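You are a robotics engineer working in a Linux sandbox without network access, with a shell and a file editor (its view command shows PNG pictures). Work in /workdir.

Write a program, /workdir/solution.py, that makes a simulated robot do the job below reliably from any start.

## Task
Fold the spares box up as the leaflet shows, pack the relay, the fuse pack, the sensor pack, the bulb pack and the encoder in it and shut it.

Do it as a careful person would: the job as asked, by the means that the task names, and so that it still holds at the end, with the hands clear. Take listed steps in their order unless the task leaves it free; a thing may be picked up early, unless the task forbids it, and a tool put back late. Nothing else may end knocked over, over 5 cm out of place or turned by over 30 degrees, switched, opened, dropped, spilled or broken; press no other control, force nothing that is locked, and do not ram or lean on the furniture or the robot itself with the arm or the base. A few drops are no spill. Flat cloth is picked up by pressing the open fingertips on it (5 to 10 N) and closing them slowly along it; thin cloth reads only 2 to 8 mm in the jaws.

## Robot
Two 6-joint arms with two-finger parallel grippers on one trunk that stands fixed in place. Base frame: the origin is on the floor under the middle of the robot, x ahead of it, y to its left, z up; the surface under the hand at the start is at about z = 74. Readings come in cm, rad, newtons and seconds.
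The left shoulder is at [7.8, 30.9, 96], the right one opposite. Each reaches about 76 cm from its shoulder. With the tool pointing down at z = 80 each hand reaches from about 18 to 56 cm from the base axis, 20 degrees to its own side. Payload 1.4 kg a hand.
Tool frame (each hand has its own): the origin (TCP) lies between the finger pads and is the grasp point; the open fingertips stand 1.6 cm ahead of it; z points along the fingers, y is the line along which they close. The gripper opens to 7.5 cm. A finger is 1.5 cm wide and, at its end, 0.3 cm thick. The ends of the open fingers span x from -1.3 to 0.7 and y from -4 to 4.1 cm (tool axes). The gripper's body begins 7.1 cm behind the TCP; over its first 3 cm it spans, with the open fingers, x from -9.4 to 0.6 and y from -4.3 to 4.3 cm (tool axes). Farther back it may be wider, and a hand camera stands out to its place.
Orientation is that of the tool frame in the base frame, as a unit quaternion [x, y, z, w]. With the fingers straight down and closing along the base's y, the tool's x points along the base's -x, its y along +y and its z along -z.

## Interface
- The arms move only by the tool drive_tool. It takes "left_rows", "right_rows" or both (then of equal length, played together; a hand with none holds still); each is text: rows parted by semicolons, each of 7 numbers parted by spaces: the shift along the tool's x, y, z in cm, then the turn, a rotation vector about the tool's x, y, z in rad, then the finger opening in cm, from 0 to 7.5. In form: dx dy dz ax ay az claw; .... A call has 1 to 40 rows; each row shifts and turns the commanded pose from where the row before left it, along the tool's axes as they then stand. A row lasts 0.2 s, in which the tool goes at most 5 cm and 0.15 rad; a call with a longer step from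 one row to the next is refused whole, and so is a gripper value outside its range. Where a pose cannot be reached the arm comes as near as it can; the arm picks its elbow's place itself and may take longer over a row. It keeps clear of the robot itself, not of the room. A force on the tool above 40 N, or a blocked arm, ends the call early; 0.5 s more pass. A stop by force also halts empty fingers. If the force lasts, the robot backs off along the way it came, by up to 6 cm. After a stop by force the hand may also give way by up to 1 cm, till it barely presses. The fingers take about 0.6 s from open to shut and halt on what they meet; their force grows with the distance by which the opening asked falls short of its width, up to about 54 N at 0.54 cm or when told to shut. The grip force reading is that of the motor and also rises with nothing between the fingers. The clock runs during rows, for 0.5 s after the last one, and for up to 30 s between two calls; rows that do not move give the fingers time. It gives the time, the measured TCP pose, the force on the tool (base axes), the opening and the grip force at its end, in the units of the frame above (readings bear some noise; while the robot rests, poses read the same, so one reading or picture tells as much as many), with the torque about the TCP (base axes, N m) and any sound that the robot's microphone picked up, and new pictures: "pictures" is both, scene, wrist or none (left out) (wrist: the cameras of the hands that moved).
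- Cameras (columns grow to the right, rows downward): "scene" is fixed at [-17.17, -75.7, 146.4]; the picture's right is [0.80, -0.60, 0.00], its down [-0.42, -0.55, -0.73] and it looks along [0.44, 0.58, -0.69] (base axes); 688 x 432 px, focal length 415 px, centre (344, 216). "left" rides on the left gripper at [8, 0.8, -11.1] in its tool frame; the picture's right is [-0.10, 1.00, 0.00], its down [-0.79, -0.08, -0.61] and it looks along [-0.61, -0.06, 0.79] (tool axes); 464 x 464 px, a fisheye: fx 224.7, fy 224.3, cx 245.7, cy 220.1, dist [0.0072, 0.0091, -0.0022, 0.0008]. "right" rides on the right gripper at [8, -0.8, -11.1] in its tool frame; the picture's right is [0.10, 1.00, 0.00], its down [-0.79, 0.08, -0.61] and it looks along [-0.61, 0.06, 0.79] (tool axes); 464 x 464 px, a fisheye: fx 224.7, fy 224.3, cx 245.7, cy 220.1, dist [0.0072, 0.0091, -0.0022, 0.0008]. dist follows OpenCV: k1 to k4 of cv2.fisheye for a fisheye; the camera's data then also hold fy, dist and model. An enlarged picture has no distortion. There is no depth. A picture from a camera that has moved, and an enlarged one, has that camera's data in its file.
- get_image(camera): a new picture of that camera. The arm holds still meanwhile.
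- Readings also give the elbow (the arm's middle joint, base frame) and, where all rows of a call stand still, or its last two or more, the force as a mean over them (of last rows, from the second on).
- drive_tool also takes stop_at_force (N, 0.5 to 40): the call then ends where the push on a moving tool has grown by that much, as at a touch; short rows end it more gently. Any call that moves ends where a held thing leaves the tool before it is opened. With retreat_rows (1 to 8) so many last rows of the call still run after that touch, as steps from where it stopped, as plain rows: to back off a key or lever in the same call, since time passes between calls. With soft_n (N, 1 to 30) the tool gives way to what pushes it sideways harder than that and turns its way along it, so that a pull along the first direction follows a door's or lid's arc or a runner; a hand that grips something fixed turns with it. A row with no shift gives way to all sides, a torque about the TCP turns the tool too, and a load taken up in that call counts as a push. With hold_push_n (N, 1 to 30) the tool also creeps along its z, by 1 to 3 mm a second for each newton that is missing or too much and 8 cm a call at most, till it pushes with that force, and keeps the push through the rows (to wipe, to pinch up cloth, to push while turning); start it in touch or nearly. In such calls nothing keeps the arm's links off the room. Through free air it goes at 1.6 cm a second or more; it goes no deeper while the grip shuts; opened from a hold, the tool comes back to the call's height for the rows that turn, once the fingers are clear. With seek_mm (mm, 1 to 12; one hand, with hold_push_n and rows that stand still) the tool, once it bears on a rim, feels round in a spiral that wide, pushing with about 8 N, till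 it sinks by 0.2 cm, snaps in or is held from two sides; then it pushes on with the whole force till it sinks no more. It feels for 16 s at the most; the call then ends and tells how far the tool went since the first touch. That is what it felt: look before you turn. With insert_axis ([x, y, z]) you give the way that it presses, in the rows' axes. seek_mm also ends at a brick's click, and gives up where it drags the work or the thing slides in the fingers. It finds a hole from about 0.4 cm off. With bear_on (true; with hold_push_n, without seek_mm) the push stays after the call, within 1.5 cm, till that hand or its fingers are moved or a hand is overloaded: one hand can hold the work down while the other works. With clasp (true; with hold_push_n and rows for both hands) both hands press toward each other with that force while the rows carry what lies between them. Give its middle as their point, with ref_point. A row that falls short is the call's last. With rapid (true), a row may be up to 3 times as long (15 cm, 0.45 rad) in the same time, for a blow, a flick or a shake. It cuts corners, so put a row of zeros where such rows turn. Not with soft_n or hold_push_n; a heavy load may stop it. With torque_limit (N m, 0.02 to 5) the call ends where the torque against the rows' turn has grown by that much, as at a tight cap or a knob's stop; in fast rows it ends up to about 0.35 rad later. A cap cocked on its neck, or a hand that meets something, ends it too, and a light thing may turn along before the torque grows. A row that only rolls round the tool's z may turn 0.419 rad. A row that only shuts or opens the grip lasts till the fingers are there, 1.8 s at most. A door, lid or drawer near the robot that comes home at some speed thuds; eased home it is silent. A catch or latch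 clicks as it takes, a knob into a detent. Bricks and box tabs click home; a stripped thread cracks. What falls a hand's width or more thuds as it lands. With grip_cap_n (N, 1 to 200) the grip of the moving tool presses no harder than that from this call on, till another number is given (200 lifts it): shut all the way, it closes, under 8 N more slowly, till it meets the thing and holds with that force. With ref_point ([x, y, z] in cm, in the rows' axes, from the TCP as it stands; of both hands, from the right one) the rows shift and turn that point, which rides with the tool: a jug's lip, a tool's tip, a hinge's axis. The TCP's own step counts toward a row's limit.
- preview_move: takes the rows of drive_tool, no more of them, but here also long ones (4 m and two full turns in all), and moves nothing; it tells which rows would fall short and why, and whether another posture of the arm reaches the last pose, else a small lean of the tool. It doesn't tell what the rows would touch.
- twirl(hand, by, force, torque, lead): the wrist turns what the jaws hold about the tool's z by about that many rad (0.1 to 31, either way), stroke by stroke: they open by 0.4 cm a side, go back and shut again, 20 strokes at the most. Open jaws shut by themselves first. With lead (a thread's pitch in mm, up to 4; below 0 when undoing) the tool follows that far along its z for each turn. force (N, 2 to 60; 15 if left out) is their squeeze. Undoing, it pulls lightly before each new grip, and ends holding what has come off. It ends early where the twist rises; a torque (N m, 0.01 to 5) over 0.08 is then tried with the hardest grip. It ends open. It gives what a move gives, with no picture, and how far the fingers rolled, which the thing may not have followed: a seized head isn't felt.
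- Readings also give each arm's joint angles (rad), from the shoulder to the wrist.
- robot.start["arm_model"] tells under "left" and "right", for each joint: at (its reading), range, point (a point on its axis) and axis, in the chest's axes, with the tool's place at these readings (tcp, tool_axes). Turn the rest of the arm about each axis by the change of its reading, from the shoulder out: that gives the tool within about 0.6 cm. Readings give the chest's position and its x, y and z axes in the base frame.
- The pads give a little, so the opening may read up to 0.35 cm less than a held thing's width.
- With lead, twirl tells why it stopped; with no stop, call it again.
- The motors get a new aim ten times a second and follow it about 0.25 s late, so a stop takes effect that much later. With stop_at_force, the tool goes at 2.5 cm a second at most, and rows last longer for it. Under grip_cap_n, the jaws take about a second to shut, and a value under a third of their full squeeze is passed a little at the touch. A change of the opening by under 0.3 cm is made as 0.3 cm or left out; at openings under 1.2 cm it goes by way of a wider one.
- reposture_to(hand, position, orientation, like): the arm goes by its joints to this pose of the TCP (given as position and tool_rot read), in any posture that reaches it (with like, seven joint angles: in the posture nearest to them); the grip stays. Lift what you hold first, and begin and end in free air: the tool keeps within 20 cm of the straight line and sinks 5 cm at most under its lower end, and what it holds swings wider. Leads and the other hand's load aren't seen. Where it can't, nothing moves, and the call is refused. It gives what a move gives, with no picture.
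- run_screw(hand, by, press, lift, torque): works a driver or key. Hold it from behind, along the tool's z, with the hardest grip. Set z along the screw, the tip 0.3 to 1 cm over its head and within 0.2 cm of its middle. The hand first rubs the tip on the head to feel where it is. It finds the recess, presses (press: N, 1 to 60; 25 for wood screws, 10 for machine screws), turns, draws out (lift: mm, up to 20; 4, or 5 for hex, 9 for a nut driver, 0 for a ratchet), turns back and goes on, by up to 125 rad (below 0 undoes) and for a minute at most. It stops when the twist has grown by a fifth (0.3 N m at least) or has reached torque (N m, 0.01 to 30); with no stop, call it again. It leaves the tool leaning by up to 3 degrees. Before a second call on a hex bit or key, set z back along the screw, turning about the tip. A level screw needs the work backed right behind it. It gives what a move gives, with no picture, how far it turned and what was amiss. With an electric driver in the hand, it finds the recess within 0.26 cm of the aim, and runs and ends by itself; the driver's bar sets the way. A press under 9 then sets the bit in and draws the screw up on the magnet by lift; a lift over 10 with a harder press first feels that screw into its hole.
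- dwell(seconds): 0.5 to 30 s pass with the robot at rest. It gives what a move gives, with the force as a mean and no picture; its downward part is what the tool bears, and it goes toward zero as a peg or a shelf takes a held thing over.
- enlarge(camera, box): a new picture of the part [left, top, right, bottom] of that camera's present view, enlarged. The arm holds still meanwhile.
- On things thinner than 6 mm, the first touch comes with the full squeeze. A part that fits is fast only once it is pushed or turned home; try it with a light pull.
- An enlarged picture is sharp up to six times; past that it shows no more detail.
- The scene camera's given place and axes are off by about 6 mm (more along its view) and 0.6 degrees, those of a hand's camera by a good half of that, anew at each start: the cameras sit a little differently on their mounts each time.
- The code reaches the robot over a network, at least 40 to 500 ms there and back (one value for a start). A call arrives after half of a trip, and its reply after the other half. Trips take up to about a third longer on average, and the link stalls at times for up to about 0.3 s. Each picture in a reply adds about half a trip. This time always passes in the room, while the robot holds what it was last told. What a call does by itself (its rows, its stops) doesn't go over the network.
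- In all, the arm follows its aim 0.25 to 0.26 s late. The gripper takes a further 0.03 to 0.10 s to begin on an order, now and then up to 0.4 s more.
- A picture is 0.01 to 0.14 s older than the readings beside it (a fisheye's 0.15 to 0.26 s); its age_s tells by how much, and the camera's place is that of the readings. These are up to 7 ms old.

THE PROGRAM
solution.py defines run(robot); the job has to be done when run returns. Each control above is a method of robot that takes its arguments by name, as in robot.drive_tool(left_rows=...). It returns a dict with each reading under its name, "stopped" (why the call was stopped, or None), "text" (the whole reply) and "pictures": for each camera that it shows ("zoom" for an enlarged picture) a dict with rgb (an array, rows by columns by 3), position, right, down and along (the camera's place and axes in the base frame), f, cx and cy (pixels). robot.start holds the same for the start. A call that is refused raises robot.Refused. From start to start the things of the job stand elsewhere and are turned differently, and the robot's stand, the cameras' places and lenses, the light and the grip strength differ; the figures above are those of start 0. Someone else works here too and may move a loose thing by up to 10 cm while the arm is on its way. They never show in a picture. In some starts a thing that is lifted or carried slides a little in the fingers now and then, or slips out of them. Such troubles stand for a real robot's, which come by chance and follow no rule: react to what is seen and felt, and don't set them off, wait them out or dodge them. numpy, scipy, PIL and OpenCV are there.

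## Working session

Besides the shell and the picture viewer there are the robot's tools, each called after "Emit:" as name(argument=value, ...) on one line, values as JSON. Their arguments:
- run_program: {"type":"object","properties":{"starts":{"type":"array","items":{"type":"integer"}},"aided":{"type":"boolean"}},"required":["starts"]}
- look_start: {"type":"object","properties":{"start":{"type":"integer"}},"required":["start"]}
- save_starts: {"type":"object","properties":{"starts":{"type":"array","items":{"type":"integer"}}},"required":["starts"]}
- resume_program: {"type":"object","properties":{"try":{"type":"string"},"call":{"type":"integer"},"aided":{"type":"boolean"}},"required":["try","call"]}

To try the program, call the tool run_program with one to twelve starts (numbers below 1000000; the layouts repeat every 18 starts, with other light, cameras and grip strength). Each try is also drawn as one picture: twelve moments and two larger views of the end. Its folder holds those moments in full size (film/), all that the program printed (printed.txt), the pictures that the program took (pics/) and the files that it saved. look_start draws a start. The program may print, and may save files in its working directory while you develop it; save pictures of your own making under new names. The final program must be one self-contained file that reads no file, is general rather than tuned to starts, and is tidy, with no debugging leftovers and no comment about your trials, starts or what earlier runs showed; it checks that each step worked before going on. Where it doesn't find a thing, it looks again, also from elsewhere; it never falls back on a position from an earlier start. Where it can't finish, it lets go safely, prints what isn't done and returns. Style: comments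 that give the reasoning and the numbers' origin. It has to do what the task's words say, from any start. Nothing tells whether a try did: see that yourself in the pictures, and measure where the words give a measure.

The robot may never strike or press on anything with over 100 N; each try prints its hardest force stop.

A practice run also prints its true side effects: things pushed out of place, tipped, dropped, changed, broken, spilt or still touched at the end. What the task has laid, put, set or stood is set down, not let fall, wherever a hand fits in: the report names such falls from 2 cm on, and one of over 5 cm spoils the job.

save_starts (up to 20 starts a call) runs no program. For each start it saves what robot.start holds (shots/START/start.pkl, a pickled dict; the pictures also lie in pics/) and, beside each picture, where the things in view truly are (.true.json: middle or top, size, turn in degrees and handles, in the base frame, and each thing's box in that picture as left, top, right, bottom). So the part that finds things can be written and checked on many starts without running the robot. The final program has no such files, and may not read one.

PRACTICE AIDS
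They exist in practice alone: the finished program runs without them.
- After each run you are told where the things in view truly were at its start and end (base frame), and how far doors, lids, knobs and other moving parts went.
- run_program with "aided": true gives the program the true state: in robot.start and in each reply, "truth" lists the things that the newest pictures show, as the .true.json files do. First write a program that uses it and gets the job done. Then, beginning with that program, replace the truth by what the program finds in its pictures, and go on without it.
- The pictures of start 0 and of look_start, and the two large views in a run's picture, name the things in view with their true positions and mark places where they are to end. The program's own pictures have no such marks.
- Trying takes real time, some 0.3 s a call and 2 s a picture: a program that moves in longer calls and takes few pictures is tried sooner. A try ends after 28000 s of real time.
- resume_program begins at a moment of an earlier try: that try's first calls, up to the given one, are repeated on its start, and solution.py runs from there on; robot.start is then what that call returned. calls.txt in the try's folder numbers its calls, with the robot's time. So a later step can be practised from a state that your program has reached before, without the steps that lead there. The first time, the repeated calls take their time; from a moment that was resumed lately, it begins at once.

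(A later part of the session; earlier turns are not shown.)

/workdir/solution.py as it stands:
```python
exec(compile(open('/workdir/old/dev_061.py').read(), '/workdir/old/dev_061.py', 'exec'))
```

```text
truly, at the end (base frame, cm): spares box middle [36.5, -18.0, 74.1], turned -180.0 degrees; relay middle [44.8, 9.2, 75.1], turned -90.0 degrees; spares box inside top [36.5, -18.2, 74.3], turned -180.0 degrees; fuse pack middle [26.8, 10.7, 74.9], turned -119.0 degrees; sensor pack middle [55.8, -19.4, 75.1], turned -92.0 degrees; bulb pack middle [52.1, 8.0, 75.0], turned -111.0 degrees; encoder middle [51.3, 0.8, 75.2], turned -63.0 degrees; spares box wall top middle [36.4, -10.2, 79.0], turned to 83.2 degrees (shut 90.0, open 0.0); spares box front wall middle [36.4, -9.8, 76.6], turned to 89.6 degrees (shut 90.0, open 0.0); spares box inner wall middle [36.4, -10.5, 76.7], turned to 95.9 degrees (shut 90.0, open 0.0); spares box lid flap middle [36.5, -45.0, 82.4], turned to 79.0 degrees (shut 90.0, open 0.0); spares box right side middle [26.8, -18.0, 76.6], turned to 90.0 degrees (shut 90.0, open 0.0); spares box right lid wing middle [27.2, -37.7, 79.9], turned to 86.9 degrees (shut 90.0, open 0.0); spares box lid middle [36.5, -38.0, 78.1], turned to -0.6 degrees (shut 90.0, open 0.0); spares box left side middle [46.1, -18.0, 76.6], turned to 89.9 degrees (shut 90.0, open 0.0); spares box right back ear middle [29.5, -26.0, 76.5], turned to 86.9 degrees (shut 90.0, open 0.0)
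truly, parts that move: spares box wall top turns from 90 (shut) to 0 (open) degrees: -0 at the start, -0 to 97 on the way, 83.2 at the end; spares box front wall turns from 90 (shut) to 0 (open) degrees: -0 at the start, -0.2 to 90.7 on the way, 89.6 at the end; spares box right front ear turns from 90 (shut) to 0 (open) degrees: -0 at the start, -8.3 to 143.2 on the way, 89.6 at the end; spares box inner wall turns from 90 (shut) to 0 (open) degrees: 0 at the start, 0 to 108.4 on the way, 95.9 at the end; spares box right side turns from 90 (shut) to 0 (open) degrees: 0 at the start, 0 to 138.5 on the way, 90 at the end; spares box left front ear turns from 90 (shut) to 0 (open) degrees: -0 at the start, -9.1 to 141.4 on the way, 89.6 at the end; spares box left side turns from 90 (shut) to 0 (open) degrees: 0 at the start, 0 to 138.9 on the way, 89.9 at the end; spares box right back ear turns from 90 (shut) to 0 (open) degrees: 0 at the start, -8.3 to 147.2 on the way, 86.9 at the end
CUT OFF by the clock

start 111: the program ran to its end; ended at 1372 s after 598 calls; force stops 3, the hardest at 40 N; side effects: none; picture: runs/061_start111/film.png
truly, at the start (base frame, cm): spares box middle [39.9, -5.3, 74.1], turned 159.0 degrees; relay middle [31.7, 17.0, 75.1], turned 62.0 degrees; spares box inside top [39.8, -5.5, 74.3], turned 159.0 degrees; fuse pack middle [42.0, 24.6, 74.9], turned 57.0 degrees; sensor pack middle [50.2, 22.0, 75.1], turned 42.0 degrees; bulb pack middle [31.6, 27.1, 75.0], turned 131.0 degrees; encoder middle [67.1, 23.1, 75.2], turned -4.0 degrees; processor fan middle [35.1, 36.0, 74.7], turned -90.0 degrees; spares box right side middle [28.6, -1.1, 74.1], turned to 0.0 degrees (shut 90.0, open 0.0); processor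 middle [46.1, 33.2, 76.0], turned -90.0 degrees; spares box right back ear middle [24.9, -11.0, 74.1], turned to 0.0 degrees (shut 90.0, open 0.0); red memory module middle [45.4, 44.2, 76.4], turned -90.0 degrees; heat sink middle [35.1, 47.0, 75.5], turned -90.0 degrees; spares box right front ear middle [32.3, 8.9, 74.1], turned to -0.0 degrees (shut 90.0, open 0.0); coin cell middle [52.1, 33.2, 76.0], turned -90.0 degrees; red memory module middle [49.4, 44.2, 76.4], turned -90.0 degrees
truly, at the end (base frame, cm): spares box middle [39.3, -7.9, 74.1], turned -175.0 degrees; relay middle [28.2, 40.9, 75.1], turned 86.0 degrees; spares box inside top [39.3, -8.1, 74.3], turned -175.0 degrees; fuse pack middle [42.0, 24.6, 74.9], turned 57.0 degrees; sensor pack middle [57.2, 24.1, 75.1], turned 89.0 degrees; bulb pack middle [31.6, 27.1, 75.0], turned 131.0 degrees; encoder middle [67.1, 23.1, 75.2], turned -4.0 degrees; spares box right side middle [29.6, -8.8, 76.6], turned to 88.8 degrees (shut 90.0, open 0.0); spares box wall top middle [38.6, -0.1, 79.0], turned to 84.0 degrees (shut 90.0, open 0.0); spares box inner wall middle [38.6, -0.5, 76.7], turned to 95.1 degrees (shut 90.0, open 0.0); spares box right back ear middle [33.0, -16.7, 76.6], turned to 82.9 degrees (shut 90.0, open 0.0); spares box front wall middle [38.6, 0.2, 76.6], turned to 89.4 degrees (shut 90.0, open 0.0); spares box back wall middle [40.2, -18.3, 75.0], turned to 19.8 degrees (shut 90.0, open 0.0); spares box left back ear middle [47.0, -15.1, 76.6], turned to 90.1 degrees (shut 90.0, open 0.0); spares box left side middle [49.0, -7.1, 76.6], turned to 88.8 degrees (shut 90.0, open 0.0); spares box right lid wing middle [31.8, -28.2, 80.2], turned to 89.2 degrees (shut 90.0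, open 0.0)
truly, parts that move: spares box right side turns from 90 (shut) to 0 (open) degrees: 0 at the start, 0 to 137 on the way, 88.8 at the end; spares box right back ear turns from 90 (shut) to 0 (open) degrees: 0 at the start, -5.1 to 139.4 on the way, 82.9 at the end; spares box right front ear turns from 90 (shut) to 0 (open) degrees: -0 at the start, -5.1 to 149.2 on the way, 89.6 at the end; spares box back wall turns from 90 (shut) to 0 (open) degrees: -0 at the start, -1.1 to 49.4 on the way, 19.8 at the end; spares box front wall turns from 90 (shut) to 0 (open) degrees: -0 at the start, -0.3 to 90.6 on the way, 89.4 at the end; spares box right lid wing turns from 90 (shut) to 0 (open) degrees: 0 at the start, 0 to 149.5 on the way, 89.2 at the end; spares box wall top turns from 90 (shut) to 0 (open) degrees: -0 at the start, -0 to 97.6 on the way, 84 at the end; spares box lid turns from 90 (shut) to 0 (open) degrees: -0 at the start, -0.5 to 10.5 on the way, -0.5 at the end
CUT OFF by the clock

start 124: the program ran to its end; ended at 1398 s after 621 calls; force stops 4, the hardest at 40 N; side effects: none; picture: runs/061_start124/film.png
truly, at the start (base frame, cm): spares box middle [44.1, -20.2, 74.1], turned 150.0 degrees; relay middle [42.6, 9.9, 75.1], turned 27.0 degrees; spares box inside top [44.0, -20.4, 74.3], turned 150.0 degrees; fuse pack middle [34.7, 4.4, 74.9], turned 15.0 degrees; sensor pack middle [67.3, -12.5, 75.1], turned -4.0 degrees; bulb pack middle [52.0, 2.5, 75.0], turned 77.0 degrees; encoder middle [58.9, 3.8, 75.2], turned 70.0 degrees; spares box right side middle [33.6, -14.2, 74.1], turned to 0.0 degrees (shut 90.0, open 0.0); spares box right back ear middle [28.4, -23.4, 74.1], turned to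 0.0 degrees (shut 90.0, open 0.0); processor fan middle [40.1, 16.0, 74.7], turned -90.0 degrees; spares box back wall middle [38.8, -29.4, 74.1], turned to -0.0 degrees (shut 90.0, open 0.0); spares box right front ear middle [39.0, -4.9, 74.1], turned to -0.0 degrees (shut 90.0, open 0.0); spares box front wall middle [49.4, -11.1, 74.1], turned to -0.0 degrees (shut 90.0, open 0.0); processor middle [51.1, 13.2, 76.0], turned -90.0 degrees; spares box right lid wing middle [24.1, -32.9, 74.1], turned to 0.0 degrees (shut 90.0, open 0.0); heat sink middle [40.1, 27.0, 75.5], turned -90.0 degrees
truly, at the end (base frame, cm): spares box middle [39.1, -10.2, 74.2], turned -147.0 degrees; relay middle [42.6, 9.9, 75.1], turned 27.0 degrees; spares box inside top [39.2, -10.4, 74.3], turned -147.0 degrees; fuse pack middle [33.8, -56.1, 74.9], turned -45.0 degrees; sensor pack middle [67.3, -12.5, 75.1], turned -4.0 degrees; bulb pack middle [32.8, 21.6, 75.0], turned 46.0 degrees; encoder middle [58.9, 3.8, 75.2], turned 70.0 degrees; spares box right side middle [30.7, -15.7, 76.5], turned to 81.2 degrees (shut 90.0, open 0.0); spares box right back ear middle [37.2, -20.9, 76.9], turned to 88.6 degrees (shut 90.0, open 0.0); spares box right front ear middle [28.7, -7.4, 77.0], turned to 84.9 degrees (shut 90.0, open 0.0); spares box back wall middle [44.9, -19.1, 74.1], turned to -0.0 degrees (shut 90.0, open 0.0); spares box inner wall middle [32.9, -0.7, 78.7], turned to 47.8 degrees (shut 90.0, open 0.0); spares box front wall middle [33.4, -1.6, 75.1], turned to 24.1 degrees (shut 90.0, open 0.0); spares box left back ear middle [49.5, -12.7, 77.0], turned to 91.3 degrees (shut 90.0, open 0.0); spares box wall top middle [32.2, 0.3, 76.5], turned to 52.6 degrees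 (shut 90.0, open 0.0); spares box right lid wing middle [41.3, -33.8, 74.2], turned to 0.2 degrees (shut 90.0, open 0.0)
truly, parts that move: spares box right side turns from 90 (shut) to 0 (open) degrees: 0 at the start, 0 to 136.2 on the way, 81.2 at the end; spares box right back ear turns from 90 (shut) to 0 (open) degrees: 0 at the start, -3.5 to 149.8 on the way, 88.6 at the end; spares box back wall turns from 90 (shut) to 0 (open) degrees: -0 at the start, -0.3 to 0.5 on the way, -0 at the end; spares box right front ear turns from 90 (shut) to 0 (open) degrees: -0 at the start, -3.5 to 142.2 on the way, 84.9 at the end; spares box front wall turns from 90 (shut) to 0 (open) degrees: -0 at the start, -0.2 to 91.1 on the way, 24.1 at the end; spares box right lid wing turns from 90 (shut) to 0 (open) degrees: 0 at the start, 0 to 0.3 on the way, 0.2 at the end; spares box wall top turns from 90 (shut) to 0 (open) degrees: -0 at the start, -0 to 91.7 on the way, 52.6 at the end; spares box lid turns from 90 (shut) to 0 (open) degrees: 0 at the start, -0.3 to 0 on the way, -0.1 at the end
CUT OFF by the clock

start 125: the program ran to its end; ended at 1462 s after 557 calls; force stops 1, the hardest at 40 N; side effects: spares right side is still touched; picture: runs/061_start125/film.png
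truly, at the start (base frame, cm): spares box middle [39.9, -12.5, 74.1], turned 154.0 degrees; relay middle [29.3, 21.8, 75.1], turned 90.0 degrees; spares box inside top [39.8, -12.7, 74.3], turned 154.0 degrees; fuse pack middle [22.9, 12.3, 74.9], turned 36.0 degrees; sensor pack middle [33.9, 12.2, 75.1], turned 84.0 degrees; bulb pack middle [66.1, 18.2, 75.0], turned -96.0 degrees; encoder middle [55.9, 17.6, 75.2], turned 4.0 degrees; processor middle [41.1, 28.2, 76.0], turned -90.0 degrees; processor fan middle [30.1, 31.0, 74.7], turned -90.0 degrees; coin cell middle [47.1, 28.2, 76.0], turned -90.0 degrees; spares box right side middle [29.0, -7.2, 74.1], turned to 0.0 degrees (shut 90.0, open 0.0); red memory module middle [40.4, 39.2, 76.4], turned -90.0 degrees; spares box right back ear middle [24.4, -16.6, 74.1], turned to 0.0 degrees (shut 90.0, open 0.0); purple licence dongle middle [52.8, 28.2, 76.9], turned -90.0 degrees; red memory module middle [44.4, 39.2, 76.4], turned -90.0 degrees; parts holder middle [46.6, 36.0, 75.3], turned -90.0 degrees
truly, at the end (base frame, cm): spares box middle [39.9, -7.2, 74.5], turned -171.0 degrees; relay middle [29.3, 21.8, 75.1], turned 90.0 degrees; spares box inside top [39.9, -7.3, 74.7], turned -171.0 degrees; fuse pack middle [22.9, 12.3, 74.9], turned 36.0 degrees; sensor pack middle [40.4, 20.2, 75.1], turned 135.0 degrees; bulb pack middle [66.1, 18.2, 75.0], turned -96.0 degrees; encoder middle [55.9, 17.6, 75.2], turned 4.0 degrees; spares box right side middle [30.3, -8.6, 76.7], turned to 88.8 degrees (shut 90.0, open 0.0); spares box right back ear middle [34.1, -15.9, 76.8], turned to 92.3 degrees (shut 90.0, open 0.0); spares box back wall middle [41.5, -17.6, 74.5], turned to -0.7 degrees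 (shut 90.0, open 0.0); spares box inner wall middle [38.7, 0.2, 77.0], turned to 95.8 degrees (shut 90.0, open 0.0); spares box wall top middle [38.6, 0.6, 79.3], turned to 83.3 degrees (shut 90.0, open 0.0); spares box front wall middle [38.6, 0.9, 76.9], turned to 89.4 degrees (shut 90.0, open 0.0); spares box left back ear middle [47.9, -13.8, 77.2], turned to 90.7 degrees (shut 90.0, open 0.0); spares box right lid wing middle [33.9, -29.3, 76.1], turned to 87.0 degrees (shut 90.0, open 0.0); spares box left side middle [49.4, -5.7, 77.2], turned to 88.8 degrees (shut 90.0, open 0.0)
truly, parts that move: spares box right side turns from 90 (shut) to 0 (open) degrees: 0 at the start, 0 to 137.5 on the way, 88.8 at the end; spares box right back ear turns from 90 (shut) to 0 (open) degrees: 0 at the start, -6.2 to 157.5 on the way, 92.3 at the end; spares box right front ear turns from 90 (shut) to 0 (open) degrees: -0 at the start, -6.2 to 161.7 on the way, 89.6 at the end; spares box back wall turns from 90 (shut) to 0 (open) degrees: -0 at the start, -0.7 to 0.7 on the way, -0.7 at the end; spares box right lid wing turns from 90 (shut) to 0 (open) degrees: 0 at the start, 0 to 146.2 on the way, 87 at the end; spares box front wall turns from 90 (shut) to 0 (open) degrees: -0 at the start, -0.2 to 90.6 on the way, 89.4 at the end; spares box wall top turns from 90 (shut) to 0 (open) degrees: -0 at the start, -0.1 to 98.5 on the way, 83.3 at the end; spares box inner wall turns from 90 (shut) to 0 (open) degrees: 0 at the start, -0.1 to 110.6 on the way, 95.8 at the end
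CUT OFF by the clock

start 127: the program ran to its end; ended at 1468 s after 585 calls; force stops 3, the hardest at 40 N; side effects: none; picture: runs/061_start127/film.png
truly, at the start (base frame, cm): spares box middle [40.8, -22.2, 74.1], turned -155.0 degrees; relay middle [37.3, 10.0, 75.1], turned 3.0 degrees; spares box inside top [40.9, -22.4, 74.3], turned -155.0 degrees; fuse pack middle [26.8, 10.7, 74.9], turned -119.0 degrees; sensor pack middle [33.6, 2.3, 75.1], turned 0.0 degrees; bulb pack middle [52.1, 8.0, 75.0], turned -111.0 degrees; encoder middle [51.3, 0.8, 75.2], turned -63.0 degrees; processor fan middle [30.1, 21.0, 74.7], turned -90.0 degrees; processor middle [41.1, 18.2, 76.0], turned -90.0 degrees; coin cell middle [47.1, 18.2, 76.0], turned -90.0 degrees; red memory module middle [40.4, 29.2, 76.4], turned -90.0 degrees; heat sink middle [30.1, 32.0, 75.5], turned -90.0 degrees; spares box right front ear middle [25.3, -17.6, 74.1], turned to -0.0 degrees (shut 90.0, open 0.0); red memory module middle [44.4, 29.2, 76.4], turned -90.0 degrees; purple licence dongle middle [52.8, 18.2, 76.9], turned -90.0 degrees; parts holder middle [46.6, 26.0, 75.3], turned -90.0 degrees
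truly, at the end (base frame, cm): spares box middle [36.7, -23.5, 74.1], turned 178.0 degrees; spares box inside top [36.7, -23.6, 74.3], turned 178.0 degrees; sensor pack middle [44.4, 11.7, 75.1], turned -90.0 degrees; bulb pack middle [52.1, 8.0, 75.0], turned -111.0 degrees; encoder middle [51.3, 0.8, 75.2], turned -63.0 degrees; spares box wall top middle [36.9, -15.6, 79.0], turned to 83.8 degrees (shut 90.0, open 0.0); spares box inner wall middle [36.9, -16.0, 76.7], turned to 95.3 degrees (shut 90.0, open 0.0); spares box front wall middle [36.9, -15.3, 76.6], turned to 89.4 degrees (shut 90.0, open 0.0); spares box right side middle [27.0, -23.2, 76.6], turned to 89.5 degrees (shut 90.0, open 0.0); spares box left side middle [46.3, -23.7, 76.6], turned to 89.7 degrees (shut 90.0, open 0.0); spares box right back ear middle [29.5, -31.2, 76.6], turned to 88.9 degrees (shut 90.0, open 0.0); spares box left back ear middle [43.4, -31.4, 76.6], turned to 92.2 degrees (shut 90.0, open 0.0); spares box back wall middle [36.4, -33.9, 74.9], turned to 18.1 degrees (shut 90.0, open 0.0); spares box lid flap middle [35.9, -50.7, 82.2], turned to 74.5 degrees (shut 90.0, open 0.0); spares box right lid wing middle [26.8, -43.0, 79.8], turned to 86.2 degrees (shut 90.0, open 0.0); spares box lid middle [36.1, -43.5, 78.0], turned to -0.6 degrees (shut 90.0, open 0.0)
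truly, parts that move: spares box right front ear turns from 90 (shut) to 0 (open) degrees: -0 at the start, -5.1 to 142.2 on the way, 89.6 at the end; spares box right side turns from 90 (shut) to 0 (open) degrees: 0 at the start, 0 to 137 on the way, 89.5 at the end; spares box front wall turns from 90 (shut) to 0 (open) degrees: -0 at the start, -0.2 to 90.5 on the way, 89.4 at the end; spares box wall top turns from 90 (shut) to 0 (open) degrees: -0 at the start, -0.1 to 97.8 on the way, 83.8 at the end; spares box inner wall turns from 90 (shut) to 0 (open) degrees: 0 at the start, 0 to 108.8 on the way, 95.3 at the end; spares box right back ear turns from 90 (shut) to 0 (open) degrees: 0 at the start, -5 to 150.4 on the way, 88.9 at the end; spares box left front ear turns from 90 (shut) to 0 (open) degrees: -0 at the start, -5.9 to 144 on the way, 89.6 at the end; spares box left side turns from 90 (shut) to 0 (open) degrees: 0 at the start, 0 to 137.4 on the way, 89.7 at the end
CUT OFF by the clock

start 129: the program ran to its end; ended at 1477 s after 566 calls; force stops 2, the hardest at 40 N; side effects: spares right dust is still touched; spares left side is still touched; spares roll is still touched; picture: runs/061_start129/film.png
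truly, at the start (base frame, cm): spares box middle [39.9, -5.3, 74.1], turned 159.0 degrees; relay middle [31.7, 17.0, 75.1], turned 62.0 degrees; spares box inside top [39.8, -5.5, 74.3], turned 159.0 degrees; fuse pack middle [42.0, 24.6, 74.9], turned 57.0 degrees; sensor pack middle [50.2, 22.0, 75.1], turned 42.0 degrees; bulb pack middle [31.6, 27.1, 75.0], turned 131.0 degrees; encoder middle [67.1, 23.1, 75.2], turned -4.0 degrees; spares box right side middle [28.6, -1.1, 74.1], turned to 0.0 degrees (shut 90.0, open 0.0); spares box right back ear middle [24.9, -11.0, 74.1], turned to 0.0 degrees (shut 90.0, open 0.0); spares box right front ear middle [32.3, 8.9, 74.1], turned to -0.0 degrees (shut 90.0, open 0.0); processor fan middle [35.1, 36.0, 74.7], turned -90.0 degrees; processor middle [46.1, 33.2, 76.0], turned -90.0 degrees; spares box back wall middle [36.2, -15.2, 74.1], turned to -0.0 degrees (shut 90.0, open 0.0); spares box front wall middle [43.6, 4.6, 74.1], turned to -0.0 degrees (shut 90.0, open 0.0); spares box inner wall middle [45.5, 9.6, 74.1], turned to -0.0 degrees (shut 90.0, open 0.0); spares box wall top middle [44.5, 7.1, 74.1], turned to -0.0 degrees (shut 90.0, open 0.0)
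truly, at the end (base frame, cm): spares box middle [40.6, -4.3, 74.2], turned 164.0 degrees; relay middle [59.4, 24.6, 75.1], turned 134.0 degrees; spares box inside top [40.5, -4.4, 74.3], turned 164.0 degrees; fuse pack middle [42.0, 24.6, 74.9], turned 57.0 degrees; sensor pack middle [50.2, 22.0, 75.1], turned 42.0 degrees; bulb pack middle [31.6, 27.1, 75.0], turned 131.0 degrees; encoder middle [67.1, 23.1, 75.2], turned -4.0 degrees; spares box right lid wing middle [25.8, -21.7, 76.1], turned to 89.3 degrees (shut 90.0, open 0.0); spares box left side middle [49.8, -6.9, 76.6], turned to 91.6 degrees (shut 90.0, open 0.0); spares box lid middle [34.7, -24.0, 74.2], turned to -0.2 degrees (shut 90.0, open 0.0); spares box wall top middle [42.8, 3.3, 79.0], turned to 87.3 degrees (shut 90.0, open 0.0); spares box inner wall middle [42.7, 2.9, 76.6], turned to 91.8 degrees (shut 90.0, open 0.0); spares box front wall middle [42.9, 3.6, 76.6], turned to 89.6 degrees (shut 90.0, open 0.0); spares box lid flap middle [32.5, -31.7, 76.2], turned to 80.4 degrees (shut 90.0, open 0.0); spares box right back ear middle [31.6, -9.8, 76.6], turned to 89.1 degrees (shut 90.0, open 0.0); spares box left back ear middle [44.9, -13.8, 76.5], turned to 87.1 degrees (shut 90.0, open 0.0)
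truly, parts that move: spares box right side turns from 90 (shut) to 0 (open) degrees: 0 at the start, 0 to 137.7 on the way, 88.8 at the end; spares box right back ear turns from 90 (shut) to 0 (open) degrees: 0 at the start, -6.6 to 150.9 on the way, 89.1 at the end; spares box right front ear turns from 90 (shut) to 0 (open) degrees: -0 at the start, -6.6 to 156.8 on the way, 89.6 at the end; spares box back wall turns from 90 (shut) to 0 (open) degrees: -0 at the start, -1 to 2.1 on the way, -0 at the end; spares box front wall turns from 90 (shut) to 0 (open) degrees: -0 at the start, -9.2 to 91.3 on the way, 89.6 at the end; spares box inner wall turns from 90 (shut) to 0 (open) degrees: -0 at the start, -0 to 109.3 on the way, 91.8 at the end; spares box wall top turns from 90 (shut) to 0 (open) degrees: -0 at the start, -0.1 to 92.5 on the way, 87.3 at the end; spares box right lid wing turns from 90 (shut) to 0 (open) degrees: 0 at the start, -0.1 to 147.6 on the way, 89.3 at the end
CUT OFF by the clock
```

```bash
cd /workdir; cp old/final_061.py solution.py; for r in runs/061_start*; do echo "== $r"; sed -n '/===== packing/,$p' $r/log.txt | grep "Trying\|PACKED\|FORCED\|straighten\|pinched\|ALL DONE\|CUT\|Error\|Failed\|END" | cut -c1-90 | tr '\n' '|'; echo; grep "=====" $r/log.txt | tail -1; sed -n '/===== shutting/,$p' $r/log.txt | grep -m1 "look" | grep -o "[RL]be=[0-9/?]*\|flap=[0-9/?]*" | tr '\n' ' '; grep "^  look" $r/log.txt | tail -1 | grep -o "[RL]be=[0-9/?]*\|flap=[0-9/?]*\|lid=[0-9/?]*\|back=[0-9/?]*" | tr '\n' ' '; echo; done
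```

```text
== runs/061_start100

===== raising the lid
flap=79/78? Rbe=84/86 Lbe=87/88 
== runs/061_start101

===== folding the lid's wings and flap up
flap=75/75 Rbe=88/90 Lbe=88/89 
== runs/061_start104

===== folding the lid's wings and flap up
flap=79/76 Rbe=89/89 Lbe=92/93 
== runs/061_start105

===== turning the ears in
Rbe=92/91 Lbe=76/74 
== runs/061_start106
PACKED 0 left 46|CUT OFF|END 1434s wall 2427|
===== shutting the lid
flap=79/80? Rbe=86/87 Lbe=92/89? back=92/90? lid=69/70 flap=81/80 Rbe=90/87? Lbe=90/89? 
== runs/061_start107
PACKED 0 left 120|ALL DONE|END 1349s wall 2322|
===== shutting the lid
flap=75/77? Rbe=98/93 Lbe=87/87 back=83/87 lid=95/92 flap=79/87 Rbe=90/90 Lbe=90/87? 
== runs/061_start109
PACKED 0 left 20|CUT OFF|END 1378s wall 2424|
===== shutting the lid
flap=79/79? Rbe=97/87 Lbe=99/92 back=19/19? flap=78/79 Rbe=97/87? Lbe=99/92? 
== runs/061_start111
PACKED 0 left 3|CUT OFF|END 1372s wall 2378|
===== shutting the lid
flap=77/78? Rbe=94/83 Lbe=92/90 back=20/20 flap=77/78? Rbe=94/83 Lbe=92/90 
== runs/061_start124

===== raising the front wall and locking it over the ears
Rbe=89/89 Lbe=92/91 
== runs/061_start125

===== raising the lid
flap=76/76? Rbe=91/92 Lbe=89/91 
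== runs/061_start127
PACKED 0 left 11|CUT OFF|END 1468s wall 2479|
===== shutting the lid
flap=75/74? Rbe=95/89 Lbe=90/92 back=17/18 flap=75/74? Rbe=95/89 Lbe=90/92 
== runs/061_start129

===== raising the lid
flap=81/80 Rbe=94/89 Lbe=86/87 
```

```bash
cd /workdir; cp old/final_059.py solution.py; python3 -m py_compile solution.py && echo compiled; grep -c "dbg\|open(" solution.py; ls runs/059_start100 | head; cmp solution.py runs/059_start100/solution.py; for r in runs/0*; do [ -f $r/log.txt ] || echo -n "${r#runs/} "; done | tail -c 700; echo
```

```text
compiled
0
calls.txt
film
film.png
pics
printed.txt
solution.py
002_start9 003_start6 004_start17 004_start6 005_start6 006_start6 007_start6 008_start6 009_start6 010_start6 011_start6 012_start6 013_start6 014_start6 015_start6 016_start6 017_start14 017_start17 017_start4 017_start6 018_start17 059_start100 059_start101 059_start102 059_start103 059_start104 059_start105 059_start106 059_start107 059_start108 059_start109 059_start110 059_start111 
```

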